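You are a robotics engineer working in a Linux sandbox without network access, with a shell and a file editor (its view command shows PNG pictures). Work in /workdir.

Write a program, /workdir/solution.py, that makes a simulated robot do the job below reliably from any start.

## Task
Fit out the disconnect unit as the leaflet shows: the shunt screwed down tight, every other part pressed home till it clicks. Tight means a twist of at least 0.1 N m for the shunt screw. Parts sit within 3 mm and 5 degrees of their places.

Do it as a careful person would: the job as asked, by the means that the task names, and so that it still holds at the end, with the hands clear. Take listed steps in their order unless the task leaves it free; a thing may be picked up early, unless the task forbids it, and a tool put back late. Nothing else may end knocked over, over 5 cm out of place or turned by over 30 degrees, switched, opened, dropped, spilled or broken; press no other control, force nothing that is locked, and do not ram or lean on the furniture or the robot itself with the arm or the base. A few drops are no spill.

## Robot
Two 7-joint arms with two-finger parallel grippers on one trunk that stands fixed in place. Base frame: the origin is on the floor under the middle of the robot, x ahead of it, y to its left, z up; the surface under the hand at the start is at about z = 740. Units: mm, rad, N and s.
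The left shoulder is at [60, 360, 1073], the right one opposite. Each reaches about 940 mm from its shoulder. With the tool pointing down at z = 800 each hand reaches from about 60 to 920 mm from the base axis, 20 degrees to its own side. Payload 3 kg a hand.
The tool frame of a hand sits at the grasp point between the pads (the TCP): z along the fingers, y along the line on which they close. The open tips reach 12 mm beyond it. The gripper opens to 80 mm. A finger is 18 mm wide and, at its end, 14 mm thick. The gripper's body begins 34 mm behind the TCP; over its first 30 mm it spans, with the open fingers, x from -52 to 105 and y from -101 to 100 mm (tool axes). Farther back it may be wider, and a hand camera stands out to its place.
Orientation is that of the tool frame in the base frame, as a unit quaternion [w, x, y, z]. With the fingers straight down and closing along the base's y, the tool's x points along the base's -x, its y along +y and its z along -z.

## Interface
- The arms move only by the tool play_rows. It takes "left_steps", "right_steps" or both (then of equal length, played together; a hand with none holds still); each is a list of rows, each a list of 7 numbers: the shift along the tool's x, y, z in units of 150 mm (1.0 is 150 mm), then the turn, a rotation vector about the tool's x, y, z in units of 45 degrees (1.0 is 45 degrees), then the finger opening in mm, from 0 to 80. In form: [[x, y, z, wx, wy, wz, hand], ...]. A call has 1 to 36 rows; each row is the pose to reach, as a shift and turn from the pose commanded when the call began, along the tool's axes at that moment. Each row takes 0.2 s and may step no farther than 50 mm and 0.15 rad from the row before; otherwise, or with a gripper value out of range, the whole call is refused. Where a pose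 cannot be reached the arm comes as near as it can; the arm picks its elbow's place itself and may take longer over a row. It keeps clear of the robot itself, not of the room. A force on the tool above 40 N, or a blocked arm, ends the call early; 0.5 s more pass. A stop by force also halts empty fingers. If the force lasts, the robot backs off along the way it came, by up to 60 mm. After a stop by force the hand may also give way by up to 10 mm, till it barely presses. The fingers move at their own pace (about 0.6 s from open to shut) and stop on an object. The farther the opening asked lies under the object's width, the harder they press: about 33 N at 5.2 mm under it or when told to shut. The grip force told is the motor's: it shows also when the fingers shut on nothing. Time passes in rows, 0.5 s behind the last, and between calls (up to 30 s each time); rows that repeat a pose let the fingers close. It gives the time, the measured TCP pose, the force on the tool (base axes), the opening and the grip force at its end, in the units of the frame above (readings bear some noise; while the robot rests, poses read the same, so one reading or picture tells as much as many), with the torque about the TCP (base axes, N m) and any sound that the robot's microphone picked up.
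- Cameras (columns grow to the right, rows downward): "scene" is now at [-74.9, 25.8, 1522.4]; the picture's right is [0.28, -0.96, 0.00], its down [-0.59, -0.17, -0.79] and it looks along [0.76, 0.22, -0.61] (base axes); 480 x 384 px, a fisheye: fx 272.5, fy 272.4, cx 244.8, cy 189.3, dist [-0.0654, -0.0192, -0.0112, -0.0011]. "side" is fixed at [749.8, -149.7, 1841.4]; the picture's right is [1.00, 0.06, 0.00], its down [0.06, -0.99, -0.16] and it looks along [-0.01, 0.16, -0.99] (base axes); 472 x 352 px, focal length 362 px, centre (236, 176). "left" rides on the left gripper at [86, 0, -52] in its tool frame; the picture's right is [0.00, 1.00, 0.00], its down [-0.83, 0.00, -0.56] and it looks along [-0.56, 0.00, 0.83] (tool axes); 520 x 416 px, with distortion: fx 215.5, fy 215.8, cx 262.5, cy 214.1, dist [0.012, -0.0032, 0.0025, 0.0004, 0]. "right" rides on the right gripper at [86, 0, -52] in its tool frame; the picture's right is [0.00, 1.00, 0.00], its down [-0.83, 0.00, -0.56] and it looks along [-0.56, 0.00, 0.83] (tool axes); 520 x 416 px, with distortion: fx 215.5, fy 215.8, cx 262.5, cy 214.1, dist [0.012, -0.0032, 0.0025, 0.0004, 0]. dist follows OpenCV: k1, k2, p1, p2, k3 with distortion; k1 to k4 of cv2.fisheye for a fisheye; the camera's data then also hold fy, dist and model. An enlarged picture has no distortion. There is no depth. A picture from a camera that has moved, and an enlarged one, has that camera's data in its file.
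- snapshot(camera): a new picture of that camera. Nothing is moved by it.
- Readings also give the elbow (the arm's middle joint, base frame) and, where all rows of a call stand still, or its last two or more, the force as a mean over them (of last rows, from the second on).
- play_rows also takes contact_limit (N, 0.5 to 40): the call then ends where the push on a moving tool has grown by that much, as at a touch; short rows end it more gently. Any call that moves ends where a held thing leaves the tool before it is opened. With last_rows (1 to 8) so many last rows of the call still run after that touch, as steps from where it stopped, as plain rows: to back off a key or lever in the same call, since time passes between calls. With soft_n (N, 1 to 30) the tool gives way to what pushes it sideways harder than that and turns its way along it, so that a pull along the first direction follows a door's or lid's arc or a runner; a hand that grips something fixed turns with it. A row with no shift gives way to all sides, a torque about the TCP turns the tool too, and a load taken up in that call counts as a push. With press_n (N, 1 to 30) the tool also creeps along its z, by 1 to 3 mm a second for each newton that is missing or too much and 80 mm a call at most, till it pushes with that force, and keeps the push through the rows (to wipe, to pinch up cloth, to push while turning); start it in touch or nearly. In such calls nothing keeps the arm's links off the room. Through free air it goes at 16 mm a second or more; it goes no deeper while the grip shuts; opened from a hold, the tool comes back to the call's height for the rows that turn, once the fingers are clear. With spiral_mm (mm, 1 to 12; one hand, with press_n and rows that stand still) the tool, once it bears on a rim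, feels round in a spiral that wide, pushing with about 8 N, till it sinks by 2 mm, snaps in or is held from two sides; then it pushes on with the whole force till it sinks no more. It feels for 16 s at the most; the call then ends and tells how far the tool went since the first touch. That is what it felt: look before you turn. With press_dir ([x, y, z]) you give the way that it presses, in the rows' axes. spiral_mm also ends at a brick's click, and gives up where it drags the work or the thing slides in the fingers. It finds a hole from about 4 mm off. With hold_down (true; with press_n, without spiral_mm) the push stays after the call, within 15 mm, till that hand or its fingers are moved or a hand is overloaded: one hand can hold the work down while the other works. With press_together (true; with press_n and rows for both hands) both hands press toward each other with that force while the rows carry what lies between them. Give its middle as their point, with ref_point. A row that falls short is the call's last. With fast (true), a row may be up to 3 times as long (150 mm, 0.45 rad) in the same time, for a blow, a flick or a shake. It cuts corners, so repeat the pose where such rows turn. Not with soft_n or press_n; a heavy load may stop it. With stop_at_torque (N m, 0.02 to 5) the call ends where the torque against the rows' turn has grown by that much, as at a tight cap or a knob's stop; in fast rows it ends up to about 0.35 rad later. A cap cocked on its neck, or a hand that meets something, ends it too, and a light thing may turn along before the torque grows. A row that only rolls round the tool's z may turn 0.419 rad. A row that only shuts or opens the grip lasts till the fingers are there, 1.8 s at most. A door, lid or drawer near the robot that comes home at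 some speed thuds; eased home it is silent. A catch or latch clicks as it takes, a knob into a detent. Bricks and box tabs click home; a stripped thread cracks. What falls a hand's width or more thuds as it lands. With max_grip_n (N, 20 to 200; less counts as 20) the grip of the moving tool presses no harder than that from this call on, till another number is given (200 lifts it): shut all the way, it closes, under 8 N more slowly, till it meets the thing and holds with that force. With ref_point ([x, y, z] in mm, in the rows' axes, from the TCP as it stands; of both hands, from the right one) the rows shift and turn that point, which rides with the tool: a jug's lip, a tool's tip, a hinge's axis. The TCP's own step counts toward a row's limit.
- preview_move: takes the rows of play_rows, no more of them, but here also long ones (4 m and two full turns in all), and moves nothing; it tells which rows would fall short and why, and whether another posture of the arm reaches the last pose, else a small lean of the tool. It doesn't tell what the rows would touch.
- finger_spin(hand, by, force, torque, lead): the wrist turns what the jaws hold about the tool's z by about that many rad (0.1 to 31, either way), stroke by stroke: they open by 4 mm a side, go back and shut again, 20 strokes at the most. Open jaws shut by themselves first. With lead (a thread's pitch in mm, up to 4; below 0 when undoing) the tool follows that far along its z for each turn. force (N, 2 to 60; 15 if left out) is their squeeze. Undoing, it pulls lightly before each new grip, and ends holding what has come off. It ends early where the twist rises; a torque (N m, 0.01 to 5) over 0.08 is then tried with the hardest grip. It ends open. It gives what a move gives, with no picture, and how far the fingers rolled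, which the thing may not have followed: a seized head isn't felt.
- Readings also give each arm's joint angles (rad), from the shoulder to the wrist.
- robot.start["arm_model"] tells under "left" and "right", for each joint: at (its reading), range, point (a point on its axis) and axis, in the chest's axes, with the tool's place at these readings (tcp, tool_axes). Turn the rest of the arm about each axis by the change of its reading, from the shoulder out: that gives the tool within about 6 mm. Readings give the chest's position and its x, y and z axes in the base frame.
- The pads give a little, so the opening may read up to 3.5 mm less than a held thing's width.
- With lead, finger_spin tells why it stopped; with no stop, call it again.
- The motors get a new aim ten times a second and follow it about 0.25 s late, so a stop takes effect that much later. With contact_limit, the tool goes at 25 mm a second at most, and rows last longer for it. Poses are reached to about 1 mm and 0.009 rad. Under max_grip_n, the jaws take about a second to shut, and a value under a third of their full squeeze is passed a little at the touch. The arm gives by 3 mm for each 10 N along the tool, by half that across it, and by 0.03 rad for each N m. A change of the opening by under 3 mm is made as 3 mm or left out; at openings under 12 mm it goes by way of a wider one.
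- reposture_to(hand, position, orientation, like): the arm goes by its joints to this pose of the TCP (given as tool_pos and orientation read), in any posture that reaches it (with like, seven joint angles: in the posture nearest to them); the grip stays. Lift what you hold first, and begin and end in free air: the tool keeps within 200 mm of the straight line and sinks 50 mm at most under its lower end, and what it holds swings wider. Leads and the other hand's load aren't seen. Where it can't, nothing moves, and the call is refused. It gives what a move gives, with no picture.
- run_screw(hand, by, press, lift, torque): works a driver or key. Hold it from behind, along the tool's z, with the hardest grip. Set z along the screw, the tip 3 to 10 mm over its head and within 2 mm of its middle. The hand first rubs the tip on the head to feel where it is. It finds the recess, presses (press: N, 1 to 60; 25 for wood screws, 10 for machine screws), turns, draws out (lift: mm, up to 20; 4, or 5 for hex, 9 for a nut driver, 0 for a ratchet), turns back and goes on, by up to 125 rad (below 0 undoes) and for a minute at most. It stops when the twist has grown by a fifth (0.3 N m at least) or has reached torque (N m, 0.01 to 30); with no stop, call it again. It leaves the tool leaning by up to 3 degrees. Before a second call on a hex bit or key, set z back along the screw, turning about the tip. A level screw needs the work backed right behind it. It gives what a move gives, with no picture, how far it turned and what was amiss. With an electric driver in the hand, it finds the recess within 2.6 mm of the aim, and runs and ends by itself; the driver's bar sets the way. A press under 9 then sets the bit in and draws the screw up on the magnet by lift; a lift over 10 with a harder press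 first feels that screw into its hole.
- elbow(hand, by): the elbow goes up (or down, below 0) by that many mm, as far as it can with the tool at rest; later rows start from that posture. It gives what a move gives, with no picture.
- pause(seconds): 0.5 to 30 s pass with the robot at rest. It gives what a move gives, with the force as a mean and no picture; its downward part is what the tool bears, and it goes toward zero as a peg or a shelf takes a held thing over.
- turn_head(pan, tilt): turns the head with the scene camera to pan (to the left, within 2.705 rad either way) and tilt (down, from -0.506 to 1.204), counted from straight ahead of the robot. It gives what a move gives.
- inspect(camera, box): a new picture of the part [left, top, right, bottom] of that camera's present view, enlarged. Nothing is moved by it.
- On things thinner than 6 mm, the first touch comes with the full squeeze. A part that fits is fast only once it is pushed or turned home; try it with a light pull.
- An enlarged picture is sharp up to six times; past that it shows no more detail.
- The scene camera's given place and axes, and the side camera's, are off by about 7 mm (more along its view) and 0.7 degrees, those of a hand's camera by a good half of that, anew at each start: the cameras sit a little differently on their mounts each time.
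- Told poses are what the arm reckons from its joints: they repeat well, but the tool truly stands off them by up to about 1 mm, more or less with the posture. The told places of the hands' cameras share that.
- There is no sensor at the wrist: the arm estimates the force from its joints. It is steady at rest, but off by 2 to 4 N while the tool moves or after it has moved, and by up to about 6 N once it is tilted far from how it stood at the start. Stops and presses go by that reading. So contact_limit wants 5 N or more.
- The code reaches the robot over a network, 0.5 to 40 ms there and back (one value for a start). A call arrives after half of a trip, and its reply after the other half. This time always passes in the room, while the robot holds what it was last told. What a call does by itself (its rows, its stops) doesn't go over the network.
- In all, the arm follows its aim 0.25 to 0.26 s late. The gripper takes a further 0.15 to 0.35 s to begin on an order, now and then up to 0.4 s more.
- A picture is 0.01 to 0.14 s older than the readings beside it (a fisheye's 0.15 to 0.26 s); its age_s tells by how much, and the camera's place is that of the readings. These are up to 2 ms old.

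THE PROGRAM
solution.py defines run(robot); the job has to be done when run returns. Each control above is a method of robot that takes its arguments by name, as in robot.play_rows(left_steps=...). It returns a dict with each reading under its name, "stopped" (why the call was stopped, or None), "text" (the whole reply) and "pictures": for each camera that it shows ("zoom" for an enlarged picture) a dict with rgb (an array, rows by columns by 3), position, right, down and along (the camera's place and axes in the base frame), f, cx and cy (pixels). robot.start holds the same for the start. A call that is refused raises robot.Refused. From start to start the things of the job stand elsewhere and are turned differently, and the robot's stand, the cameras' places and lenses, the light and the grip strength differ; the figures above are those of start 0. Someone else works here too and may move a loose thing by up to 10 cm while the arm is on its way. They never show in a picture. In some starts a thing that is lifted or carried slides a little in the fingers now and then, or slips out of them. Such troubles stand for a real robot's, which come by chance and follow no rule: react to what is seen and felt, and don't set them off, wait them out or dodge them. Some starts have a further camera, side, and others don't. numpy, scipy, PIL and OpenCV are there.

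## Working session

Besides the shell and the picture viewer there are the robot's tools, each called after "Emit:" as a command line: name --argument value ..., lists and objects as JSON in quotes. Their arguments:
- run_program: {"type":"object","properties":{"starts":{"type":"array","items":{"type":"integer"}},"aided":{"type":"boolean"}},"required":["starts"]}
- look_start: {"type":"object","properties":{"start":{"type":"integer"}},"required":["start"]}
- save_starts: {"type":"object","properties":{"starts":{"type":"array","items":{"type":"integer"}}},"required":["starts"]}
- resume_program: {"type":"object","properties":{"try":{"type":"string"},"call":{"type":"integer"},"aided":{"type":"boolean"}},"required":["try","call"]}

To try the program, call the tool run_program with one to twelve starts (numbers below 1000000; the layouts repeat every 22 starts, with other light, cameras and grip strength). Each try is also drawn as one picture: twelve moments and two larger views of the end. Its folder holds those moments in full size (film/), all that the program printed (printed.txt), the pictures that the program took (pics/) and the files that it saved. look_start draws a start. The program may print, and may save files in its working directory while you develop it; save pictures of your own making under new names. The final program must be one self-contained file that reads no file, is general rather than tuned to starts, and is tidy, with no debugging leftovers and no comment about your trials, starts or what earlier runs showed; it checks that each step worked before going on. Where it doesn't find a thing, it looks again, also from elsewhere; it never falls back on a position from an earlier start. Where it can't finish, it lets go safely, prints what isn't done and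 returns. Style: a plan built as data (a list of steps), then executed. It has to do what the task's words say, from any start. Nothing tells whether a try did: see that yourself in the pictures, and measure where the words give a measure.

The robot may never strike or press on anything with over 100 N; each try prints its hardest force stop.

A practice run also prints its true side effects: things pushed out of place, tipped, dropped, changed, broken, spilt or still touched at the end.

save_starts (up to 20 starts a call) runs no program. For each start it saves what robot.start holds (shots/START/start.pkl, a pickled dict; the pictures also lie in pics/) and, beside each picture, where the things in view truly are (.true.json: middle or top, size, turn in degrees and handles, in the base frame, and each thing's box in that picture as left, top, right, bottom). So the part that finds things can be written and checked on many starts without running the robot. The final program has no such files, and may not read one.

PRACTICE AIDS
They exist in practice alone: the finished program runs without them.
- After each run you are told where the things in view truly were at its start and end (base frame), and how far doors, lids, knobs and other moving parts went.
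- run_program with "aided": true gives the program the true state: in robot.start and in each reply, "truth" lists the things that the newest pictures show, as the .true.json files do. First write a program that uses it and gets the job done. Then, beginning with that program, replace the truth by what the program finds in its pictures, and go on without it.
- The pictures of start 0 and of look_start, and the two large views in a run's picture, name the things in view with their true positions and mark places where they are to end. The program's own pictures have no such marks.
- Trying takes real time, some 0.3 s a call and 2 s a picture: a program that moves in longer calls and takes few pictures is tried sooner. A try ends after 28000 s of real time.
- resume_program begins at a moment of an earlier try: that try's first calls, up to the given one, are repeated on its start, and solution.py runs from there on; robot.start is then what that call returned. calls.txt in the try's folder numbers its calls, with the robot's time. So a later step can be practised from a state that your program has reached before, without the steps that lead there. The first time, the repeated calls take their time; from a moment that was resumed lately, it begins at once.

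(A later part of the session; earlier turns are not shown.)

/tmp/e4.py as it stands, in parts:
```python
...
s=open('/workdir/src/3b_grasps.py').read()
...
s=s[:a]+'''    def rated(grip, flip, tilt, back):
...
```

```bash
cd /workdir && cat src/6_driver.py src/7_plan.py; cat dev/t8.py dev/h.py dev/snap.py; cat dev/rs.sh dev/tr.sh dev/ds.sh
```

```text
# ---------------------------------------------------------------- the driver

FROM_BEHIND = [Grasp(hold_at(Grip(90, 42, (0, 0, 198)), flip, 0), 42, 0) for flip in (0, 180)]


def take_driver(bench, grasps, suits):
    """Gets the driver into the right hand, passing it to and fro into one of the grasps till the hold suits. Returns the arm."""
    right = bench.arms["right"]

    def wanted(arm):
        return grasps() if arm is right else []

    for _ in range(5):
        arm = bench.holder("driver") or pick(bench, "driver", wanted)
        look_in_hand(bench, arm)
        if arm is right and suits(arm):
            return bench.use("right")
        if not pass_on(bench, arm, wanted):
            break
    raise Trouble("the driver is not held as it has to be")


def tighten(bench, name, seat):
    """Runs a screw down till the driver's clutch clicks."""
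    arm = take_driver(bench, lambda: FROM_BEHIND, lambda arm: arm.hold[2, 2] < -0.999)

    def tip_at(place, height, ahead=0):
        return shift(*carry(place, (0, 0, height)) + (ahead, 0, 0)) @ turn(z=180 - heading(inv(arm.hold))) @ inv(arm.hold)

    for ahead in (0, 2, -2):
        bench.travel(arm, tip_at(bench.poses["unit"] @ seat, 28))
        look_in_hand(bench, arm)
        place = measure_unit(bench, arm) @ seat
        arm.settle(tip_at(place, 9, ahead))
        arm.read(bench.robot.run_screw(hand=arm.side, by=80, press=12, lift=4, torque=1))
        arm.aim, outcome, sunk = arm.pose, arm.reply["stopped"], -height_over(arm, place)
        log("screwed", outcome, (arm.pose @ arm.hold - place)[:3, 3])  # DEV
        arm.move(raised(arm.aim, 30), step=10)
        if "twist" in str(outcome) and sunk > 1:
            return bench.note(name, bench.poses["unit"] @ raised(seat, -5))
    raise Trouble(f"the {name} is not down tight ({outcome})")


def return_driver(bench):
    """Stands the driver in its block again."""
    kind = KINDS["driver"]

    def homes():
        return [raised(bench.locate("block"), kind.rest) @ turn(z=angle) for angle in (0, 12, -12, 24, -24)]

    @functools.cache
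    def grasps():
        return bench.suited(bench.arms["right"], "driver", homes(), [grasp for grasp in grasps_of("driver") if grasp.width < 50])

    arm = take_driver(bench, grasps, lambda arm: place_for(bench, arm, homes()) is not None)
    for nearer in (110, 0):
        place = place_for(bench, arm, homes())
        if place is None:
            raise Trouble("the block is out of reach")
        bench.travel(arm, shift(x=-nearer, z=kind.sunk + 25) @ place @ inv(arm.hold))
        look_in_hand(bench, arm)
        if nearer and not bench.look_again(arm, "block"):
            raise Trouble("the block is not where it was")
    arm.settle(raised(place @ inv(arm.hold), kind.sunk + 3))
    sink(arm, place, kind.sunk)
    let_go(bench, arm, place)
# ---------------------------------------------------------------- the job

def survey(bench, side, names):
    """Finds the things on one side of the bench, and calibrates that hand's camera."""
    bench.find(bench.use(side), names)
    bench.locate("driver")
    bench.locate("unit")
    bench.calibrate(bench.use(side))


ROUNDS = 3
Step = namedtuple("Step", "task action arguments")
SCREW_SEATS = shift(31, -37, 59), shift(-21, -37, 59)     # like all seats, in the unit's frame
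PLAN = [
    Step("look over the right side", survey,
         ("right", ["unit", "block", "shunt", "cartridge fuse", "service plug", "screw 1", "screw 2"])),
    Step("look over the left side", survey,
         ("left", ["cover", "resistor", "white relay", "orange relay", "blue fuse", "red fuse"])),
    Step("lay the shunt in its nest", lay_in, ("shunt", shift(5, -37, 47.8), 3.6)),
    Step("stand the first screw in the shunt", lay_in, ("screw 1", SCREW_SEATS[0], 7)),
    Step("stand the second screw in the shunt", lay_in, ("screw 2", SCREW_SEATS[1], 7)),
    Step("tighten the first screw", tighten, ("screw 1", SCREW_SEATS[0])),
    Step("tighten the second screw", tighten, ("screw 2", SCREW_SEATS[1])),
    Step("put the driver back", return_driver, ()),
    Step("press the resistor home", press_home, ("resistor", shift(25, 37, 46.2))),
    Step("press the cartridge fuse home", press_home, ("cartridge fuse", shift(10, 0, 52.7))),
    Step("press the white relay home", press_home, ("white relay", shift(-42, 30, 49))),
    Step("press the orange relay home", press_home, ("orange relay", shift(-88, 30, 49))),
    Step("press the blue fuse home", press_home, ("blue fuse", shift(-62, -28, 48))),
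    Step("press the red fuse home", press_home, ("red fuse", shift(-92, -28, 48))),
    Step("press the cover home", press_home, ("cover", shift(0, 0, 30))),
    Step("press the service plug home", press_home, ("service plug", shift(84, 0, 82))),
]


def back_off(bench):
    """After trouble: notes what has left the jaws, and takes the hands back from each other and from what they touch."""
    for arm in bench.arms.values():
        arm.aim = arm.pose
        arm.play([arm.aim] * 3)
        if arm.held and arm.opening < SHUT:
            bench.handled[arm.held], arm.held = arm.pose @ arm.hold, None
        if not arm.held and distance(arm.pose, bench.other(arm).pose) < STAND_OFF:
            arm.play(arm.between(arm.aim, arm.aim @ shift(z=-STAND_OFF), 12))
        elif bench.gap(arm, arm.pose, bench.columns()) < 20:
            arm.play(arm.between(arm.aim, raised(arm.aim, 35), 6))
    for arm in filter(Arm.wound, bench.arms.values()):
        bench.park(arm)


def empty_hands(bench):
    """Puts what is still held back where it belongs."""
    if bench.holder("driver"):
        return_driver(bench)
    for arm in bench.arms.values():
        if arm.held and not put_aside(bench, bench.use(arm.side)):
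            set_down(bench, arm)


def clear_hands(bench):
    """Sets down by feel whatever could not be put back, and takes both hands away from the work."""
    for arm in bench.arms.values():
        if arm.held:
            set_down(bench, bench.use(arm.side))
    for arm in bench.arms.values():
        bench.park(arm)


PUT_BACK = Step("put back what is held", empty_hands, ())
WITHDRAW = Step("take the hands away", clear_hands, ())


def attempt(bench, step):
    """Tries a step once. Returns whether it worked."""
    try:
        log("==", step.task)  # DEV
        step.action(bench, *step.arguments)
        return True
    except (Trouble, bench.robot.Refused) as trouble:
        print(f"{step.task}: {trouble}")
        on_trouble(bench)  # DEV
        with contextlib.suppress(Trouble, bench.robot.Refused):
            back_off(bench)
        return False


def carry_out(bench, step):
    """Tries a step in rounds of two attempts; each round ends with empty hands. Returns whether it worked."""
    for _ in range(ROUNDS):
        if attempt(bench, step) or attempt(bench, step):
            return True
        attempt(bench, PUT_BACK)
    return False


def run(robot):
    robot = spy(robot, False)  # DEV
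    bench = Bench(robot)
    for number, step in enumerate(PLAN):
        if not carry_out(bench, step):
            print("Not done:", "; ".join(step.task for step in PLAN[number:]))
            break
        save_state(bench, str(number))  # DEV
    else:
        print("The unit is fitted out.")
    if not carry_out(bench, WITHDRAW):
        print("Not done:", WITHDRAW.task)

DROPS=set(open('/workdir/dev/drops.txt').read().strip().split(','))
ROUNDS=2; RNG=None; DONE=set()
_look=look_in_hand
SEATS={s.arguments[0]:s.arguments[1] for s in PLAN if s.action in (lay_in,press_home)}
def look_in_hand(bench,arm,stay=False):
    name=arm.held
    if name in DROPS and name not in DONE:
        DONE.add(name); k=kind_of(name)
        goal=(bench.poses['unit']@SEATS[name])[:3,3] if name in SEATS else np.array([660,-100,800.])
        here=(arm.pose@arm.hold)[:3,3]; f=RNG.uniform(0.05,1.0); way=(goal-here)*f; way[2]=0
        yaw=RNG.uniform(-40,40)
        tool=shift(*way)@arm.aim
        t2=shift(*tool[:3,3])@turn(z=yaw)@shift(*-tool[:3,3])@tool
        if arm.slack(t2)>0: tool=t2
        while bench.gap(arm,tool,bench.columns())<22: tool=raised(tool,5)
        tool=raised(tool,RNG.uniform(0,25))
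        u=way/norm(way); bench.travel(arm,shift(*-u*min(40,norm(way)))@tool)
        arm.jaws=min(80,arm.opening+12); arm.play(arm.between(arm.aim,shift(*u*10)@tool,RNG.uniform(8,22)))
        arm.play([arm.aim]*3); arm.move(raised(arm.aim,15)); arm.set_jaws(0)
        log('DROPPED',name,six(arm.pose@arm.hold))
        raise Trouble('dropped for practice')
    return _look(bench,arm,stay)
def run(robot):
    global RNG
    RNG=np.random.default_rng(int(robot.start['pictures']['scene']['rgb'].astype(int).sum())+int(open('/workdir/dev/seed.txt').read()))
    robot=spy(robot,False); bench=Bench(robot); failed=[]
    for number,step in enumerate(PLAN):
        t=time.time()
        if step.action in (tighten,return_driver) and 'driver' not in DROPS: continue
        if 'driver' in DROPS and number>7: break
        if not carry_out(bench,step): failed.append(step.task)
        log('TOOK',round(time.time()-t)); save_state(bench,str(number))
    print('FAILED',failed); carry_out(bench,WITHDRAW)


import pickle, time, os, re
np.set_printoptions(precision=2,suppress=True,linewidth=170)
class Spy:
    def __init__(s,r): s.r=r; s.start=r.start; s.Refused=r.Refused; s.n=0; s.t=0; s.verbose=False; s.last=None
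    def __getattr__(s,k):
        f=getattr(s.r,k)
        def g(**kw):
            r=f(**kw); s.n+=1; s.t=r.get('time_s',s.t); s.last=r
            if k not in('inspect','snapshot','preview_move'):
                side=kw.get('hand') or ('left' if 'left_steps' in kw else 'right')
                o={a:(np.round(b,2).tolist() if a=='press_dir' else b) for a,b in kw.items() if not a.endswith('_steps') and a!='hand'}
                extra=' / '.join(l for l in r['text'].split('\n') if l.strip() and not re.match(r'(left|right)_|time_s|chest|head pan|\w+ joints allow',l))
                line=f"  [{s.n}] {s.t} {k} {side[0]} {o if o else ''} p{r[side+'_tool_pos']} F{r[side+'_wrist_force']} o{r[side+'_opening']} g{r[side+'_grip_force']} {extra}"
                open('trace.txt','a').write(line+'\n')
                if s.verbose and (o or r['stopped'] or 'sound' in r['text']): print(line)
            return r
        return g
SPY=None; KEPT=[0]
def log(*a,keep=None):
    t=' '.join(str(x) for x in a)
    if keep is not None:
        KEPT[0]+=1; n='k%03d'%KEPT[0]; t+=' '+n
        sight,pose=keep; cv2.imwrite(n+'.jpg',drawn(sight,pose,k=1.5))
        p=sight.picture
        pickle.dump(dict(image=np.clip(p.image+.5,0,255).astype(np.uint8),focal=p.focal,centre=p.centre,tool=p.tool,opening=p.opening,mount=p.arm.mount,side=p.arm.side,pose=pose,screens=sight.screens,what=t),open(n+'.pkl','wb'))
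    open('trace.txt','a').write(t+'\n')
    if SPY is None or SPY.verbose: print(t)
def save_state(bench,tag):
    st={k:v for k,v in bench.__dict__.items() if k not in('robot','arms')}
    st['arms']={s:{k:v for k,v in a.__dict__.items() if k not in('robot',)} for s,a in bench.arms.items()}
    st['n']=SPY.n
    pickle.dump(st,open('state_%s.pkl'%tag,'wb')); log('STATE',tag,'call',SPY.n,'t',SPY.t)
def load_state(robot,path):
    st=pickle.load(open(path,'rb')); b=Bench.__new__(Bench); SPY.n=st.pop('n'); arms=st.pop('arms'); b.__dict__.update(st); b.handled=b.handled if isinstance(b.handled,dict) else {n:b.poses.get(n,np.eye(4)) for n in b.handled}; b.__dict__.setdefault('fallen',set()); b.__dict__.setdefault('balked',[]); b.robot=robot; b.arms={}
    for s,d in arms.items():
        a=Arm.__new__(Arm); a.__dict__.update(d); a.robot=robot; b.arms[s]=a
    return b
def spy(robot,verbose=True):
    global SPY
    SPY=Spy(robot); SPY.verbose=verbose; return SPY


def snap(arm,name,points=None,margin=10):
    p=arm.look(points,margin); cv2.imwrite(name+'.png',np.clip(p.image,0,255).astype(np.uint8)[:,:,::-1])
    pickle.dump(dict(image=np.clip(p.image+.5,0,255).astype(np.uint8),focal=p.focal,centre=p.centre,tool=p.tool,opening=p.opening,mount=arm.mount,side=arm.side,pose=p.tool@arm.hold if arm.held else None),open(name+'.pkl','wb'))

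def truth(r,*keys):
    out=[]
    for t in r.get('truth',[]) if isinstance(r.get('truth'),list) else r.get('truth',{}).get('things',[]):
        if any(k in t['name'] for k in keys): out.append({k:v for k,v in t.items() if k not in('box','size','handles')})
    return out

NT=[0]
def on_trouble(bench):
    import traceback,sys
    NT[0]+=1; e=sys.exc_info()[1]
    log('TROUBLE',NT[0],e,'at',[f.name for f in traceback.extract_tb(e.__traceback__)][1:],'call',SPY.n)
    save_state(bench,'t%d'%NT[0])
#!/bin/bash
# rs.sh RUNNUMBER: troubles, slides, drags, weak fits of each start
for r in /workdir/runs/$1_start*; do python3 - $r <<'PY'
import sys,re
r=sys.argv[1]; out=[]; step=''
for l in open(r+'/trace.txt'):
    if l.startswith('=='): step=l[3:].strip()
    m=re.match(r'in hand (.*?) \[(.*?)\] ([\d.]+) (k\d+)',l)
    if m:
        v=[float(x) for x in m.group(2).split()]
        if max(abs(v[0]),abs(v[2]))>2.2 or abs(v[4])>6 or float(m.group(3))<.62: out.append('%s(%.1f,%.1f,%.0f|%s %s)'%(m.group(1),v[0],v[2],v[4],m.group(3),m.group(4)))
    m=re.match(r'measured (.*?) \[(.*?)\] ([\d.]+) (k\d+)',l)
    if m and float(m.group(3))<.66: out.append('meas %s %s %s'%(m.group(1),m.group(3),m.group(4)))
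    if l.startswith('drag'): out.append('DRAG')
    if l.startswith('TROUBLE'): out.append('\n   '+re.sub(r'; the commanded.*one| at \[.*\]','',l.strip())[:150]+' <'+step[:28]+'>')
    if 'heard' in l and not re.search(r'heard: (snap|click)(, (snap|click))*\s*(/|$)',l): out.append('HEARD'+l.split('heard')[1][:40].strip()+l[:9])
print(r.split('_')[-1],' '.join(out)[:1100])
PY
done
#!/bin/bash
# tr.sh RUN PATTERN [N] [W] [all]: lines of the trace from the first match on (call lines only with all)
f=/workdir/runs/$1/trace.txt
ex="^  \[|^unit|^STATE|^spot"; [ -n "$5" ] && ex="^unit|^STATE|^spot"
awk -v p="$2" '$0~p{on=1} on' $f | grep -v -E "$ex" | sed -E 's/ +/ /g; s/\[ /[/g; s/play_rows //; s/stops so far[^/]*//; s/the force on the tool changed.*/touch/; s/; the commanded.*//' | cut -c1-${4:-140} | head -${3:-20}
#!/bin/bash
# ds.sh RUN [PATTERN]: drop summary
grep -E "^(${2:-DROPPED|fallen|pass |meeting|TROUBLE|TOOK [0-9]{3}|drag})" /workdir/runs/$1/trace.txt | grep -v "dropped for practice" | sed -E 's/array\(//g; s/np.float64//; s/([0-9]\.[0-9]{2})[0-9]+/\1/g; s/ +/ /g; s/\[ /[/g; s/ at \[.*\]//; s/; the commanded.*one//' | python3 -c "
import sys,re
last=''
for l in sys.stdin:
    l=re.sub(r'(\[[^\]]*\])',lambda m:re.sub(r'-?\d+\.\d*',lambda n:('%.1f' if l.startswith('meeting') else '%.0f')%float(n.group()),m.group()).replace(' ,','').replace(',',''),l.strip())
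    if l.startswith('fallen') and l[:-4]==last[:-4]: continue
    last=l; print(l[:150])
"
```

```bash
cd /workdir && grep -n -E "^(TROUBLE|==|DROPPED|rough|drag|pass |meeting|TOOK)" runs/038_start206/trace.txt | sed -E 's/ +/ /g; s/; the commanded.*one//' | cut -c1-210 | head -70
```

```text
1:== look over the right side
69:TOOK 48
71:== look over the left side
100:TOOK 31
102:== lay the shunt in its nest
119:DROPPED shunt [ 787.79 -137.76 866.33 -0.05 0.14 -69.7 ]
120:TROUBLE 1 dropped for practice at ['lay_in', 'fetch', 'look_in_hand'] call 66
124:== lay the shunt in its nest
177:TROUBLE 2 no hand can get at the shunt at ['lay_in', 'fetch', 'pick', 'bring_out', 'drag'] call 110
181:== put back what is held
182:== lay the shunt in its nest
245:TROUBLE 3 no hand can get at the shunt at ['lay_in', 'fetch', 'pick', 'bring_out', 'drag'] call 162
249:== lay the shunt in its nest
298:TROUBLE 4 no hand can get at the shunt at ['lay_in', 'fetch', 'pick', 'bring_out', 'drag'] call 204
302:== put back what is held
303:TOOK 1519
305:== stand the first screw in the shunt
336:TOOK 33
338:== stand the second screw in the shunt
359:DROPPED screw 2 [708.21 -99.3 842.18 0.19 0.17 -3.45]
360:TROUBLE 5 dropped for practice at ['lay_in', 'fetch', 'look_in_hand'] call 242
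364:== stand the second screw in the shunt
384:drag [ 691.74 -96.8 765.51 0. -150. 165. ] (np.float64(-68.94399988070802), np.float64(-57.85088487178853)) 3.0797036527032
406:drag [ 686.38 -106.87 763.2 0. -144. 165. ] (np.float64(-68.94399988070802), np.float64(-57.85088487178853)) 5.2696717050383715
424:rough screw 2 right [ 687.56 -110.98 756.66 -0. -145. 165. ] 10.9 9.9
462:pass screw 2 right [ 0.11 -10.69 -10.38 0.22 109.76 90.31] (array([ 0. , 0.72, 10.37, 0. , 159. , -90. ]), 11, np.float64(7.8408300536228985))
472:meeting left screw 2 [-0.92 0.15 0.04 -0.39 0.02 0.05] 0.94 k125
498:TOOK 1303
500:== press the resistor home
518:DROPPED resistor [778.64 -4.02 853.99 -0.32 0.04 -88.88]
519:TROUBLE 6 dropped for practice at ['press_home', 'fetch', 'look_in_hand'] call 364
523:== press the resistor home
534:rough resistor left [763.23 21.12 796.42 -0. 180. 165. ] 39.5 11.2
546:TROUBLE 7 the left arm fell short of its goal at ['press_home', 'fetch', 'pick', 'bring_out', 'lift', 'move'] call 383
551:== put back what is held
552:== press the resistor home
562:rough resistor right [ 781.65 7.96 799.4 0. -145. 180. ] 28.2 17.4
574:TROUBLE 8 the resistor is not between the jaws at ['press_home', 'fetch', 'pick', 'bring_out', 'lift', 'check_hold'] call 402
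578:== press the resistor home
588:rough resistor right [ 783.17 9.24 801. -0. -165. 180. ] 23.7 14.2
601:rough resistor right [ 779. 6.62 799.42 -0. -145. 180. ] 29.6 20.7
611:TROUBLE 9 the resistor is not between the jaws at ['press_home', 'fetch', 'pick', 'bring_out', 'lift', 'check_hold'] call 427
615:== put back what is held
616:TOOK 320
618:== press the cartridge fuse home
635:DROPPED cartridge fuse [ 710.12 -163.63 859.98 0.3 -0.17 -124.07]
636:TROUBLE 10 dropped for practice at ['press_home', 'fetch', 'look_in_hand'] call 442
640:== press the cartridge fuse home
817:TROUBLE 11 the left arm fell short of its goal at ['press_home', 'fetch', 'pick', 'plan_grasp', 'locate', 'find', 'spot_fallen', 'travel', 'move'] call 598
825:== put back what is held
826:== press the cartridge fuse home
1055:TROUBLE 12 the cartridge fuse is not to be found at ['press_home', 'fetch', 'pick', 'plan_grasp', 'locate'] call 802
1059:== press the cartridge fuse home
1197:TROUBLE 13 the left arm fell short of its goal at ['press_home', 'fetch', 'pick', 'plan_grasp', 'locate', 'find', 'spot_fallen', 'travel', 'move'] call 931
1205:== put back what is held
1206:TOOK 1296
1208:== press the white relay home
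1225:DROPPED white relay [779.02 62.42 856.81 0.02 0.44 -58.75]
1226:TROUBLE 14 dropped for practice at ['press_home', 'fetch', 'look_in_hand'] call 948
1230:== press the white relay home
1244:rough white relay left [795.57 155.97 769.02 0. 180. -90. ] 36.5 2.1
1475:rough white relay right [ 817.42 -191.05 769.17 0. 165. 105. ] 28.7 11.2
1557:rough white relay right [ 816.79 -190.33 765.81 0. 165. 105. ] 28.9 11.1
1904:TROUBLE 15 the white relay is not to be found at ['press_home', 'fetch', 'pick', 'plan_grasp', 'locate'] call 1518
1908:== put back what is held
1909:== press the white relay home
2139:TROUBLE 16 the white relay is not to be found at ['press_home', 'fetch', 'pick', 'plan_grasp', 'locate'] call 1715
2143:== press the white relay home
2209:rough white relay right [735.02 -57.98 805.09 -0. 180. 90. ] 29.1 2.7
2393:rough white relay right [734.23 -66.24 796.9 0. 180. 105. ] 31.2 5.4
```

```bash
cd /workdir && sed -n 1230,1262p runs/038_start206/trace.txt | sed -E 's/ +/ /g; s/play_rows //; s/stops so far[^/]*//; s/; the commanded.*one//' | cut -c1-170; echo ....; grep -n -E "^(TROUBLE|==|DROPPED|rough|drag|pass |meeting|TOOK)" runs/038_start206/trace.txt | sed -E 's/ +/ /g; s/; the commanded.*one//' | cut -c1-190 | sed -n 71,100p; grep -n "stopped" runs/038_start206/trace.txt | grep -v "TROUBLE" | grep -v contact_limit | head -5 | cut -c1-330
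```

```text
== press the white relay home
 [951] 2577.7 l p[784.5, 63.9, 932.7] F[1.9, -0.7, -2.7] o80.0 g0.1 
joints left [ 0.26 0.74 0.19 1.45 -0.42 0.67 -2.48]
lead white relay [802.05 155.91 754.03 -0.49 -91.38 3.85] 0.92 k458
lead white relay [ 732.17 61.23 770.22 42.04 -101.04 -45.31] 0.57 k459
lead white relay [757.85 -51.51 805.31 -12.67 140.25 41.73] 0.27 k460
lead white relay [803.92 -15.93 804.26 50. -93.48 -62.39] 0.5 k461
lead white relay [ 810.49 57.55 773.37 6.94 -140.94 -7.09] 0.75 k462
 [958] 2678.4 l p[759.6, 156.2, 819.5] F[-0.9, 0.4, 0.2] o80.0 g0.1 
joints left [ 0.18 0.78 0.1 1.7 -0.46 0.35 -2.49]
 [960] 2693.7 l p[787.8, 146.8, 823.9] F[-0.1, 1.1, -0.3] o80.0 g0.1 
joints left [ 0.41 1.03 -0.18 1.11 0.12 1.07 -0.79]
fallen white relay [802.73 156.47 753.86 -0.91 -90.76 4.17] 0.92 k463
fallen white relay [802.73 156.47 753.86 -0.91 -90.76 4.17] 0.92 k464
rough white relay left [795.57 155.97 769.02 0. 180. -90. ] 36.5 2.1
 [962] 2725.5 l p[796.1, 156.3, 813.3] F[-0.4, 2.5, 1.7] o46.0 g0.1 
joints left [ 0.3 1.02 -0.05 1.16 0.06 0.96 -1.33]
measured white relay [-0.7 -0.9 -0.02 -0.18 -0.07 -0.49] 0.8 k465
seen white relay [-0.7 -0.9 -0.02 -0.18 -0.07 -0.49] tool [ 795.66 154.95 768.33 0. -179.5 -90.18] 36.48497544301949
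 [964] 2726.6 l p[796.5, 154.7, 792.9] F[0.0, 2.0, -0.6] o46.0 g0.1 
 [965] 2728.5 l {'contact_limit': 10} p[796.3, 155.0, 767.5] F[0.5, 2.4, 0.0] o46.0 g0.0 
 [966] 2730.6 l p[796.2, 155.0, 767.3] F[0.5, 2.3, 0.0] o30.2 g28.8 
 [967] 2731.8 l p[796.2, 155.1, 784.8] F[2.2, -0.1, -0.3] o29.8 g29.0 
 [968] 2732.7 l p[796.1, 154.9, 814.4] F[2.1, -0.8, 0.1] o29.8 g29.5 
 [969] 2737.5 l p[681.1, 499.2, 808.9] F[-0.6, 0.1, 0.2] o29.8 g29.3 
 [970] 2738.2 l p[679.8, 500.7, 810.7] F[0.7, -0.3, 0.2] o29.8 g29.0 
joints left [-0.18 0.64 -0.04 1.87 0.04 0.63 -2.35]
 [971] 2741.4 l {'contact_limit': 6} p[680.5, 500.7, 767.5] F[2.1, 0.1, 0.8] o30.0 g29.0 / stopped in row 13 (left hand): the force on the tool changed by as much as was 
 [972] 2742.8 l p[680.0, 500.6, 767.5] F[0.7, 0.3, 0.7] o34.8 g0.0 
 [973] 2743.9 l p[679.7, 500.5, 787.4] F[0.6, -0.6, 0.8] o35.0 g0.0 
 [974] 2744.8 l p[679.5, 500.6, 812.5] F[1.8, 1.9, -0.2] o35.0 g0.0 
 [975] 2747.8 l p[690.5, 499.3, 932.0] F[-1.0, 2.3, 1.2] o80.0 g0.0 
joints left [-0.52 0.37 0.3 2.1 -0.04 0.35 -3.36]
....
2405:TROUBLE 17 the right arm fell short of its goal at ['press_home', 'fetch', 'pick', 'bring_out', 'lift', 'move'] call 1936
2410:== put back what is held
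2412:TROUBLE 18 the right arm was stopped: stopped in row 2 (right hand): the force on the tool passed its limit at 45 N (the readings are from after the stop) at ['empty_hands', 'set_down',
2417:TOOK 20848
2419:== press the orange relay home
2421:TROUBLE 19 the right arm does not get away from the work at ['press_home', 'fetch', 'pick', 'lift', 'use', 'park'] call 1944
2426:== press the orange relay home
2428:TROUBLE 20 the right arm does not get away from the work at ['press_home', 'fetch', 'pick', 'lift', 'use', 'park'] call 1948
2433:== put back what is held
2435:TROUBLE 21 the right arm was stopped: stopped in row 2 (right hand): the force on the tool passed its limit at 48 N (the readings are from after the stop) at ['empty_hands', 'set_down',
2440:== press the orange relay home
2442:TROUBLE 22 the right arm does not get away from the work at ['press_home', 'fetch', 'pick', 'lift', 'use', 'park'] call 1956
2447:== press the orange relay home
2449:TROUBLE 23 the right arm does not get away from the work at ['press_home', 'fetch', 'pick', 'lift', 'use', 'park'] call 1960
2454:== put back what is held
2456:TROUBLE 24 the right arm was stopped: stopped in row 2 (right hand): the force on the tool passed its limit at 48 N (the readings are from after the stop) at ['empty_hands', 'set_down',
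2461:TOOK 21
2463:== press the blue fuse home
2465:TROUBLE 25 the right arm does not get away from the work at ['press_home', 'fetch', 'pick', 'lift', 'use', 'park'] call 1968
2470:== press the blue fuse home
2472:TROUBLE 26 the right arm does not get away from the work at ['press_home', 'fetch', 'pick', 'lift', 'use', 'park'] call 1972
2477:== put back what is held
2479:TROUBLE 27 the right arm was stopped: stopped in row 2 (right hand): the force on the tool passed its limit at 48 N (the readings are from after the stop) at ['empty_hands', 'set_down',
2484:== press the blue fuse home
2486:TROUBLE 28 the right arm does not get away from the work at ['press_home', 'fetch', 'pick', 'lift', 'use', 'park'] call 1980
2491:== press the blue fuse home
2493:TROUBLE 29 the right arm does not get away from the work at ['press_home', 'fetch', 'pick', 'lift', 'use', 'park'] call 1984
2498:== put back what is held
2500:TROUBLE 30 the right arm was stopped: stopped in row 2 (right hand): the force on the tool passed its limit at 46 N (the readings are from after the stop) at ['empty_hands', 'set_down',
2505:TOOK 20
544:  [382] 1397.0 play_rows l  p[760.5, 11.5, 801.5] F[0.3, 0.1, 0.6] o12.4 g0.1 stops so far: 1, the hardest at 74 N / stopped in row 2 (left hand): the force on the tool passed its limit at 74 N (the readings are from after the stop); the commanded pose is now the measured one
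2403:  [1935] 14245.2 play_rows r  p[732.9, -66.5, 796.4] F[-2.0, 0.7, 1.3] o31.0 g29.2 stops so far: 2, the hardest at 74 N / stopped in row 2 (right hand): the force on the tool passed its limit at 47 N (the readings are from after the stop); the commanded pose is now the measured one
2409:  [1939] 14250.2 play_rows r  p[732.9, -66.5, 796.5] F[0.9, 0.7, 2.3] o30.8 g28.9 stops so far: 3, the hardest at 74 N / stopped in row 2 (right hand): the force on the tool passed its limit at 57 N (the readings are from after the stop); the commanded pose is now the measured one
2411:  [1940] 14251.4 play_rows r  p[733.0, -66.6, 796.6] F[1.7, 2.4, 2.8] o30.8 g28.9 stops so far: 4, the hardest at 74 N / stopped in row 2 (right hand): the force on the tool passed its limit at 45 N (the readings are from after the stop); the commanded pose is now the measured one
2416:  [1943] 14255.8 play_rows r  p[733.1, -66.6, 797.2] F[3.0, 3.7, 3.4] o30.4 g29.2 stops so far: 5, the hardest at 74 N / stopped in row 5 (right hand): the force on the tool passed its limit at 54 N (the readings are from after the stop); the commanded pose is now the measured one
```

```bash
cd /workdir && sed -n 528,548p runs/038_start206/trace.txt | sed -E 's/ +/ /g; s/play_rows //; s/stops so far[^/]*//; s/; the commanded.*one//' | cut -c1-200; echo ...; sed -n 2385,2410p runs/038_start206/trace.txt | sed -E 's/ +/ /g; s/play_rows //; s/stops so far[^/]*//; s/; the commanded.*one//' | cut -c1-170; echo ...;  sed -n 1262,1280p runs/038_start206/trace.txt | sed -E 's/ +/ /g; s/play_rows //; s/stops so far[^/]*//; s/; the commanded.*one//' | cut -c1-170; grep -n heard runs/038_start206/trace.txt | sed -E 's/ +/ /g; s/play_rows //; s/stops so far[^/]*//; s/; the commanded.*one//' | cut -c1-170
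```

```text
 [371] 1354.6 r p[745.5, 12.2, 862.6] F[0.5, 1.2, 0.2] o80.0 g0.0 
joints right [ 0.41 0.85 0.12 1.43 -0.46 0.6 -2.31]
 [373] 1359.5 r p[750.2, 1.1, 862.1] F[-1.2, 0.9, -1.5] o80.0 g0.1 
joints right [ 0.18 0.87 0.36 1.48 -0.47 0.52 -2.92]
fallen resistor [765.89 13.33 783.71 -2.01 132.09 87.49] 0.92 k131
fallen resistor [765.89 13.33 783.71 -2.01 132.09 87.49] 0.92 k132
rough resistor left [763.23 21.12 796.42 -0. 180. 165. ] 39.5 11.2
 [375] 1382.4 r p[719.2, -469.9, 1070.0] F[-0.3, 1.8, 0.9] o80.0 g0.0 
 [376] 1386.5 l p[762.8, 21.7, 841.6] F[-0.1, 1.2, -0.5] o48.8 g0.1 
joints left [ 0.34 1.06 0.2 1.02 -0.19 1.08 -2.88]
measured resistor [-0.18 0.72 -0.2 0.34 -0.7 -0.78] 0.93 k133
seen resistor [-0.18 0.72 -0.2 0.34 -0.7 -0.78] tool [ 762.79 21.43 795.61 0. -179.49 165.76] 39.45874590567479
 [378] 1387.4 l p[763.4, 21.5, 821.1] F[-0.4, -0.5, 0.1] o48.8 g0.0 
 [379] 1389.4 l {'contact_limit': 10} p[762.7, 22.1, 795.5] F[0.2, -1.0, -0.7] o48.8 g0.0 
 [380] 1395.1 l p[761.4, 13.1, 796.5] F[0.9, -15.2, 0.8] o19.8 g29.3 
 [381] 1396.2 l p[761.4, 13.0, 796.6] F[15.8, -22.8, -27.6] o19.6 g29.8 
 [382] 1397.0 l p[760.5, 11.5, 801.5] F[0.3, 0.1, 0.6] o12.4 g0.1 / stopped in row 2 (left hand): the force on the tool passed its limit at 74 N (the readings are from after the stop)
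 [383] 1398.1 l p[763.1, 23.4, 809.7] F[-0.5, 0.1, -1.3] o0.0 g22.9 
TROUBLE 7 the left arm fell short of its goal at ['press_home', 'fetch', 'pick', 'bring_out', 'lift', 'move'] call 383
STATE t7 call 383 t 1398.1
 [384] 1399.2 l p[763.1, 23.4, 809.8] F[-0.7, 0.1, -1.4] o0.0 g22.2 
...
lead white relay [786.53 -54.2 788.19 -4.85 -98. 1.05] 0.55 k1012
lead white relay [786.51 -53.77 788.28 -2.46 -98.2 0.6 ] 0.54 k1013
 [1924] 14177.9 l p[715.7, -42.3, 884.9] F[1.3, 1.4, 0.3] o80.0 g0.1 
joints left [ 0.35 0.8 0.28 1.48 -0.63 0.67 -2.17]
 [1926] 14200.5 l p[720.0, -28.8, 884.6] F[1.0, 0.1, 1.3] o80.0 g0.1 
joints left [ 0.12 0.82 0.49 1.55 -0.62 0.55 -2.77]
fallen white relay [725.1 -48.25 776.56 -25.6 9.26 -87.97] 0.64 k1014
fallen white relay [725.1 -48.25 776.56 -25.6 9.26 -87.97] 0.64 k1015
rough white relay right [734.23 -66.24 796.9 0. 180. 105. ] 31.2 5.4
 [1928] 14235.0 l p[720.1, 469.7, 1069.9] F[1.6, -0.7, -0.3] o80.0 g0.0 
 [1929] 14239.0 r p[734.9, -66.5, 841.1] F[-2.7, 0.4, 3.8] o40.0 g0.0 
joints right [ 0.41 0.86 0. 1.37 -0.01 0.92 -1.42]
measured white relay [-0.2 1.55 0.19 1.28 -0.22 -0.46] 0.54 k1016
seen white relay [-0.2 1.55 0.19 1.28 -0.22 -0.46] tool [ 735.13 -65.94 796.75 -0.01 -179.26 104.51] 31.223504320546567
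 [1931] 14239.9 r p[736.1, -66.3, 822.0] F[-2.4, 1.9, 3.7] o40.0 g0.0 
 [1932] 14241.8 r {'contact_limit': 10} p[735.8, -65.9, 796.6] F[-2.4, 1.3, 5.0] o40.0 g0.0 
 [1933] 14243.2 r p[732.9, -66.5, 796.2] F[-12.4, -2.4, 5.8] o31.2 g28.7 
 [1934] 14244.3 r p[732.9, -66.5, 796.3] F[-1.3, 4.1, -29.4] o31.2 g28.7 
 [1935] 14245.2 r p[732.9, -66.5, 796.4] F[-2.0, 0.7, 1.3] o31.0 g29.2 / stopped in row 2 (right hand): the force on the tool passed its limit at 47 N (the readings are f
 [1936] 14246.3 r p[732.9, -66.5, 796.5] F[8.9, 6.7, -25.2] o30.8 g29.2 
TROUBLE 17 the right arm fell short of its goal at ['press_home', 'fetch', 'pick', 'bring_out', 'lift', 'move'] call 1936
STATE t17 call 1936 t 14246.3
 [1937] 14248.2 l p[719.9, 469.7, 1069.5] F[2.7, -1.6, 0.8] o80.0 g0.1 
 [1938] 14249.3 r p[732.9, -66.5, 796.5] F[9.8, 6.9, -25.0] o30.8 g29.6 
 [1939] 14250.2 r p[732.9, -66.5, 796.5] F[0.9, 0.7, 2.3] o30.8 g28.9 / stopped in row 2 (right hand): the force on the tool passed its limit at 57 N (the readings are fr
== put back what is held
...
joints left [-0.52 0.37 0.3 2.1 -0.04 0.35 -3.36]
lead white relay [633.3 419.06 757.49 46.76 71.81 97.94] 0.27 k466
lead white relay [597.67 403.56 758.59 -44.65 -84.42 -86.08] 0.27 k467
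lead white relay [ 720.06 367.18 815.12 14. -143.22 77.52] 0.29 k468
 [980] 2812.8 l p[680.6, 500.8, 932.3] F[0.7, 2.0, 0.1] o80.0 g0.2 heard: thud, thud / 
joints left [ 0.17 0.52 -0.36 1.75 -0.17 1.04 -1.11]
lead white relay [ 703.81 346.47 785.45 8.76 -149.21 59.23] 0.34 k469
lead white relay [839.05 606.58 750.53 0.97 23.03 2.25] 0.34 k470
lead white relay [932.47 475.6 755.53 -50.76 92.68 -30.28] 0.05 k471
lead white relay [933.58 449.39 762.89 31.49 -97.91 -88.95] 0.0 k472
lead white relay [828.66 632.19 755.75 -46.57 2.56 -86.21] 0.3 k473
lead white relay [812.69 606.1 768.21 -15.46 130.51 -34.13] 0.23 k474
 [988] 2902.9 l p[640.1, 232.1, 1014.9] F[-0.7, 1.0, -0.3] o80.0 g0.0 
joints left [ 0.31 0.07 -0.18 2.36 -0.88 0.09 -2.15]
lead white relay [ 729.57 -44.77 826.87 5.99 -133.12 -84.83] 0.47 k475
lead white relay [751.11 -58.89 789.35 34.29 -82. 167.56] 0.5 k476
lead white relay [729.19 -7.85 848.13 0.64 171.01 174.92] 0.5 k477
lead white relay [729.26 -8.1 847.71 0.67 170.95 175. ] 0.48 k478
lead white relay [725.02 -18.01 810.64 -60.29 -3.66 171.76] 0.51 k479
633: [441] 1575.0 r p[709.9, -163.8, 865.0] F[-0.1, 1.5, -0.5] o25.2 g0.0 heard: thud, thud / 
1266: [980] 2812.8 l p[680.6, 500.8, 932.3] F[0.7, 2.0, 0.1] o80.0 g0.2 heard: thud, thud / 
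```

```bash
cd /workdir; for r in runs/037_start* runs/038_start*; do echo $r; python3 - $r <<'PY'
import sys,re
last='';out=[]
for l in open(sys.argv[1]+'/trace.txt'):
    m=re.match(r'fallen (.*?) \[(.*?)\] ([\d.]+) k',l)
    if m and l[:-6]!=last[:-6] and float(m.group(3))>0.57:
        v=[float(x) for x in m.group(2).split()]
        out.append('%s(%.0f,%.0f,%.0f)%s'%(m.group(1),*v[:3],m.group(3)))
    last=l
print('  ','; '.join(out)[:1500])
PY
done
```

```text
runs/037_start203
   shunt(785,-242,750)0.94; screw 2(708,-277,769)1.0; screw 2(736,-264,769)0.96; resistor(753,-13,792)0.9; resistor(754,-13,794)0.83; cartridge fuse(717,-267,772)0.94; cartridge fuse(632,-195,772)0.92; white relay(717,167,756)0.95; orange relay(650,358,771)0.99; blue fuse(650,185,764)0.97; red fuse(725,173,747)0.96; cover(778,88,779)0.86; service plug(707,-289,756)0.68
runs/037_start204
   shunt(742,-258,760)0.79; screw 2(767,-215,746)0.88; screw 2(757,-206,747)0.69; resistor(625,-228,754)0.98; cartridge fuse(737,-222,743)0.63; cartridge fuse(741,-251,748)0.91; cartridge fuse(744,-280,748)0.92; white relay(814,63,758)0.58; white relay(884,153,755)0.94; white relay(836,137,755)0.93; white relay(747,137,755)0.93; orange relay(722,158,755)0.91; blue fuse(684,82,745)0.77; blue fuse(659,40,745)0.84; blue fuse(636,-87,746)0.92; red fuse(675,93,746)0.81; red fuse(631,16,745)0.82; red fuse(616,-10,746)0.86; cover(838,199,745)0.78; cover(867,248,741)0.8; service plug(765,-305,758)0.77
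runs/037_start205
   shunt(941,-164,741)0.99; shunt(941,-164,740)0.98; screw 2(667,-156,746)0.93; screw 2(658,-135,746)0.88; resistor(762,181,748)0.83; cartridge fuse(681,-94,749)0.96; cartridge fuse(615,18,748)0.94; cartridge fuse(612,18,748)0.93; cartridge fuse(622,13,748)0.93; white relay(759,173,755)0.92; orange relay(774,157,755)0.84; orange relay(760,121,754)0.97; orange relay(701,94,755)0.93; blue fuse(725,103,745)0.93; blue fuse(641,133,746)0.87; red fuse(762,239,746)0.76; red fuse(777,150,745)0.9; red fuse(762,239,745)0.91; red fuse(772,190,746)0.97; red fuse(763,239,746)0.89; red fuse(772,189,746)0.98; red fuse(762,238,746)0.81; red fuse(771,188,746)0.83; red fuse(763,236,745)0.75; red fuse(755,264,746)0.91; red fuse(760,234,746)0.92; red fuse(776,144,745)0.89; cover(833,200,745)0.92; service plug(759,-236,769)0.83
runs/037_start208
   shunt(793,-296,741)0.91; screw 2(673,-73,747)0.98; screw 2(619,-65,746)0.89; screw 2(618,-62,746)0.98; resistor(684,21,748)0.71; cartridge fuse(650,-160,748)0.93; cartridge fuse(611,-72,748)0.94; cartridge fuse(612,-72,748)0.94; cartridge fuse(602,-86,749)0.94; cartridge fuse(622,-94,749)0.93; cartridge fuse(612,-103,749)0.92; cartridge fuse(609,-104,748)0.95; cartridge fuse(596,-101,749)0.94; cartridge fuse(595,-101,749)0.93; cartridge fuse(593,-101,748)0.94; cartridge fuse(593,-101,748)0.94; cartridge fuse(592,-102,748)0.94; white relay(778,-2,798)0.88; white relay(778,-2,798)0.88; orange relay(736,126,752)0.97; blue fuse(675,36,760)0.99; red fuse(712,113,746)0.97; cover(762,16,773)0.87; service plug(758,-230,758)0.71
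runs/038_start206
   shunt(970,-235,740)0.95; shunt(971,-235,740)0.95; shunt(970,-235,741)0.94; screw 2(694,-99,746)0.84; screw 2(690,-107,745)0.83; screw 2(688,-112,745)0.86; screw 2(740,-556,745)0.86; resistor(766,13,784)0.92; resistor(771,-0,776)0.98; resistor(768,-2,778)0.92; resistor(768,-2,777)0.99; cartridge fuse(713,4,768)0.59; white relay(803,156,754)0.92; white relay(815,-162,757)0.65; white relay(796,-163,758)0.58; white relay(814,-163,758)0.64; white relay(813,-162,758)0.59; white relay(729,-163,755)0.6; white relay(728,-163,757)0.61; white relay(785,-58,775)0.59; white relay(813,-163,758)0.59; white relay(730,-50,777)0.64; white relay(725,-48,777)0.64
runs/038_start207
   shunt(868,-227,741)0.88; shunt(880,-201,739)0.96; screw 2(681,-180,754)0.91; resistor(750,-22,799)0.88; resistor(672,-502,748)0.81; resistor(680,-500,755)0.83; resistor(681,-507,748)0.89; resistor(681,-506,751)0.81; resistor(679,-504,748)0.88; resistor(681,-507,752)0.79; resistor(681,-502,748)0.88; resistor(681,-507,748)0.85; resistor(682,-507,748)0.93; resistor(682,-507,748)0.87; resistor(682,-507,748)0.9; resistor(682,-507,748)0.92; resistor(683,-505,748)0.88; resistor(680,-507,753)0.75; resistor(679,-503,748)0.91; resistor(682,-506,748)0.92; resistor(681,-506,748)0.78; cartridge fuse(683,-153,748)0.94; cartridge fuse(679,-500,763)0.96; white relay(768,1,802)0.88; white relay(801,-5,767)0.63; white relay(723,-54,774)0.62; orange relay(711,430,766)0.72; blue fuse(676,183,765)0.92; red fuse(729,114,746)0.98; red fuse(638,295,747)0.94; cover(827,101,768)0.93; service plug(753,-312,757)0.81
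runs/038_start208
   shunt(821,-355,740)0.93; screw 2(650,-217,746)0.8; screw 2(649,-217,746)0.86; screw 2(649,-218,746)0.84; screw 2(650,-217,747)0.85; screw 2(649,-217,746)0.84; screw 2(650,-218,747)0.83; screw 2(649,-218,747)0.82; screw 2(649,-217,746)0.88; screw 2(649,-217,746)0.89; screw 2(650,-217,746)0.84; screw 2(650,-217,747)0.85; screw 2(650,-217,747)0.84; screw 2(649,-217,746)0.83; screw 2(650,-217,747)0.89; screw 2(649,-218,746)0.83; screw 2(649,-217,747)0.84; screw 2(649,-217,746)0.83; screw 2(649,-217,746)0.84; screw 2(649,-217,746)0.87; resistor(643,40,759)0.96; cartridge fuse(656,-157,748)0.93; cartridge fuse(742,-499,749)0.94; white relay(748,-4,800)0.93; white relay(743,-489,756)0.88; orange relay(735,134,753)0.98; blue fuse(647,87,763)0.93; red fuse(720,120,746)0.88; red fuse(744,551,746)0.89; red fuse(739,558,746)0.98; cover(762,18,775)0.87; service plug(795,-260,756)0.84
```

```bash
cd /workdir && dev/ds.sh 038_start207 "DROPPED|pass |meeting|TROUBLE|drag|rough|==" | cut -c1-130 | head -70; grep -n heard runs/038_start207/trace.txt | grep -v -E "snap|click" | cut -c1-150
```

```text
== look over the right side
== look over the left side
== lay the shunt in its nest
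DROPPED shunt [839 -202 836 -0 0 -79]
== lay the shunt in its nest
TROUBLE 2 the right arm was stopped: stopped in row 5 (right hand): the held thing left the tool call 79
== put back what is held
== lay the shunt in its nest
== stand the first screw in the shunt
== stand the second screw in the shunt
DROPPED screw 2 [688 -161 846 0 -0 -11]
== stand the second screw in the shunt
== press the resistor home
DROPPED resistor [791 -49 851 -0 0 -79]
== press the resistor home
rough resistor right [756 -27 816 0 180 45 ] 15.4 2.2
rough resistor right [678 -499 754 0 180 120 ] 15.2 1.7
rough resistor right [680 -500 758 -0 180 45 ] 51.5 1.3
rough resistor right [679 -502 754 0 180 120 ] 51.7 1.7
rough resistor right [680 -501 755 0 180 120 ] 51.8 1.2
rough resistor right [678 -499 754 0 180 120 ] 51.8 1.7
TROUBLE 5 the resistor could not be picked up call 307
== put back what is held
== press the resistor home
rough resistor right [680 -501 755 0 180 120 ] 51.7 1.2
rough resistor right [680 -497 754 -0 180 120 ] 51.7 1.7
rough resistor right [679 -501 754 0 180 120 ] 51.7 1.7
rough resistor right [680 -501 754 -0 180 120 ] 51.8 1.7
rough resistor right [680 -501 754 0 180 120 ] 51.8 1.7
rough resistor right [680 -501 754 0 180 120 ] 51.6 1.7
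TROUBLE 6 the resistor could not be picked up call 423
== press the resistor home
rough resistor right [680 -501 754 0 180 120 ] 51.8 1.7
rough resistor right [681 -500 754 0 180 120 ] 51.6 1.7
rough resistor right [679 -501 758 0 180 120 ] 52.4 1.3
rough resistor right [678 -498 754 0 180 120 ] 51.7 1.7
rough resistor right [681 -501 754 -0 180 120 ] 51.7 1.7
rough resistor right [680 -500 754 -0 180 120 ] 51.8 1.7
TROUBLE 7 the resistor could not be picked up call 541
== put back what is held
== press the cartridge fuse home
DROPPED cartridge fuse [704 -132 845 0 -0 -88]
== press the cartridge fuse home
rough cartridge fuse right [681 -153 756 0 165 0 ] 51.4 3.0
== press the white relay home
DROPPED white relay [802 -8 855 0 -0 -89]
== press the white relay home
pass white relay right [17 0 1 -1 -79 -0] ([-1 0 22 0 147 0 ]), 28, (14.01))
TROUBLE 10 the right arm was stopped: stopped in row 15 (right hand): the held thing left the tool call 653
== put back what is held
== press the white relay home
rough white relay right [794 -8 798 -0 -165 -150 ] 36.4 11.2
TROUBLE 11 the white relay is not between the jaws call 780
== press the white relay home
TROUBLE 12 the white relay is not to be found call 979
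== put back what is held
== press the orange relay home
DROPPED orange relay [727 296 828 -0 0 -106]
== press the orange relay home
pass orange relay left [0 -0 2 0 29 -0] ([-0 -1 18 -0 156 90 ]), 28, (5.11))
meeting right orange relay [0.9 -0.6 -0.2 -4.3 0.8 -0.2] 0.8 k316
== press the blue fuse home
DROPPED blue fuse [684 183 829 0 -0 -115]
== press the blue fuse home
pass blue fuse left [-9 -0 -4 0 81 -0] ([-0 -0 17 0 180 90]), 9, (3.40))
meeting right blue fuse [0.9 -0.2 0.2 0.1 -0.1 -0.1] 0.95 k328
== press the red fuse home
DROPPED red fuse [737 61 848 -0 0 -77]
== press the red fuse home
rough red fuse left [732 108 758 -0 165 -105 ] 33.4 6.4
148:  [79] 166.7 play_rows r  p[844.4, -196.7, 879.7] F[-1.6, -0.8, -1.1] o0.0 g23.0 heard: thud / stopped in row 5 (right hand): the held thing left 
939:  [654] 1763.6 play_rows l  p[717.8, 469.4, 1069.7] F[0.9, -0.4, 0.6] o37.0 g0.0 heard: thud, thud
1693:  [1237] 6371.7 play_rows r  p[749.4, -192.9, 890.9] F[-1.1, -3.4, -2.1] o24.5 g0.0 heard: thud
```

```bash
cd /workdir && dev/tr.sh 038_start208 "DROPPED screw" 62 150 all | grep -v -E "^(lead|joints)" | head -48
```

```text
DROPPED screw 2 [730.23 -36.22 865.83 0.11 0.12 -8. ]
TROUBLE 2 dropped for practice at ['lay_in', 'fetch', 'look_in_hand'] call 118
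 [119] 236.6 l p[719.7, 470.2, 1069.9] F[1.1, -0.2, 0.6] o76.2 g0.0 
 [120] 237.8 r p[730.3, -36.1, 874.0] F[0.9, 1.4, -0.4] o0.0 g30.7 
== stand the second screw in the shunt
 [121] 239.7 r p[737.4, -35.0, 941.5] F[0.0, -0.4, -0.2] o79.9 g0.0 
 [129] 248.4 r p[621.7, -214.2, 810.0] F[2.9, -0.1, -0.2] o79.9 g0.1 
 [131] 254.3 r p[664.6, -190.4, 811.0] F[0.1, -1.2, 0.1] o79.9 g0.1 
fallen screw 2 [649.56 -217.02 746.01 -73.51 -8.52 53.92] 0.8 k021
fallen screw 2 [649.56 -217.02 746.01 -73.51 -8.52 53.92] 0.8 k022
rough screw 2 right [659.2 -211.71 751.85 0. 180. 45. ] 17.1 9.8
 [133] 286.1 r p[659.3, -212.0, 797.5] F[-0.2, 0.3, -0.6] o26.2 g0.0 
measured screw 2 [0.01 -0.02 -0.09 -0.06 -0.3 0.04] 0.3 k023
 [135] 291.9 r p[737.2, -35.2, 941.9] F[-0.1, 0.8, -0.3] o79.9 g0.1 
 [143] 301.8 r p[619.8, -216.5, 807.9] F[0.6, -0.1, 1.0] o79.9 g0.0 
 [145] 307.7 r p[662.4, -192.4, 807.3] F[0.1, 0.2, -0.1] o79.9 g0.1 
fallen screw 2 [649.34 -217.47 746.35 -75.16 -1.5 61.08] 0.86 k030
fallen screw 2 [649.34 -217.47 746.35 -75.16 -1.5 61.08] 0.86 k031
rough screw 2 right [659.03 -212.25 752.14 -0. 180. 45. ] 17.1 10.2
 [147] 339.4 r p[659.8, -212.8, 797.8] F[0.3, -0.2, -0.3] o26.2 g0.1 
measured screw 2 [-0.16 0.01 -0.18 0.02 0.22 -0.05] 0.34 k032
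 [149] 345.3 r p[737.5, -35.5, 942.3] F[0.5, -0.6, -0.4] o79.9 g0.0 
 [157] 354.5 r p[620.0, -215.9, 807.8] F[1.3, 0.6, 0.8] o79.9 g0.0 
 [159] 360.3 r p[663.1, -192.8, 808.2] F[0.2, -0.2, -1.2] o79.9 g0.1 
fallen screw 2 [649.47 -217.51 746.32 -75.25 -3.64 58.75] 0.84 k039
fallen screw 2 [649.47 -217.51 746.32 -75.25 -3.64 58.75] 0.84 k040
rough screw 2 right [659.16 -212.29 752.14 0. 180. 45. ] 17.1 9.8
 [161] 392.1 r p[659.6, -212.3, 797.6] F[0.1, -0.1, 0.2] o26.0 g0.2 
measured screw 2 [0.01 0.01 0.02 -0.02 -0.05 0.01] 0.3 k041
 [163] 397.9 r p[737.4, -35.3, 941.5] F[1.3, -0.1, 0.0] o79.9 g0.0 
```

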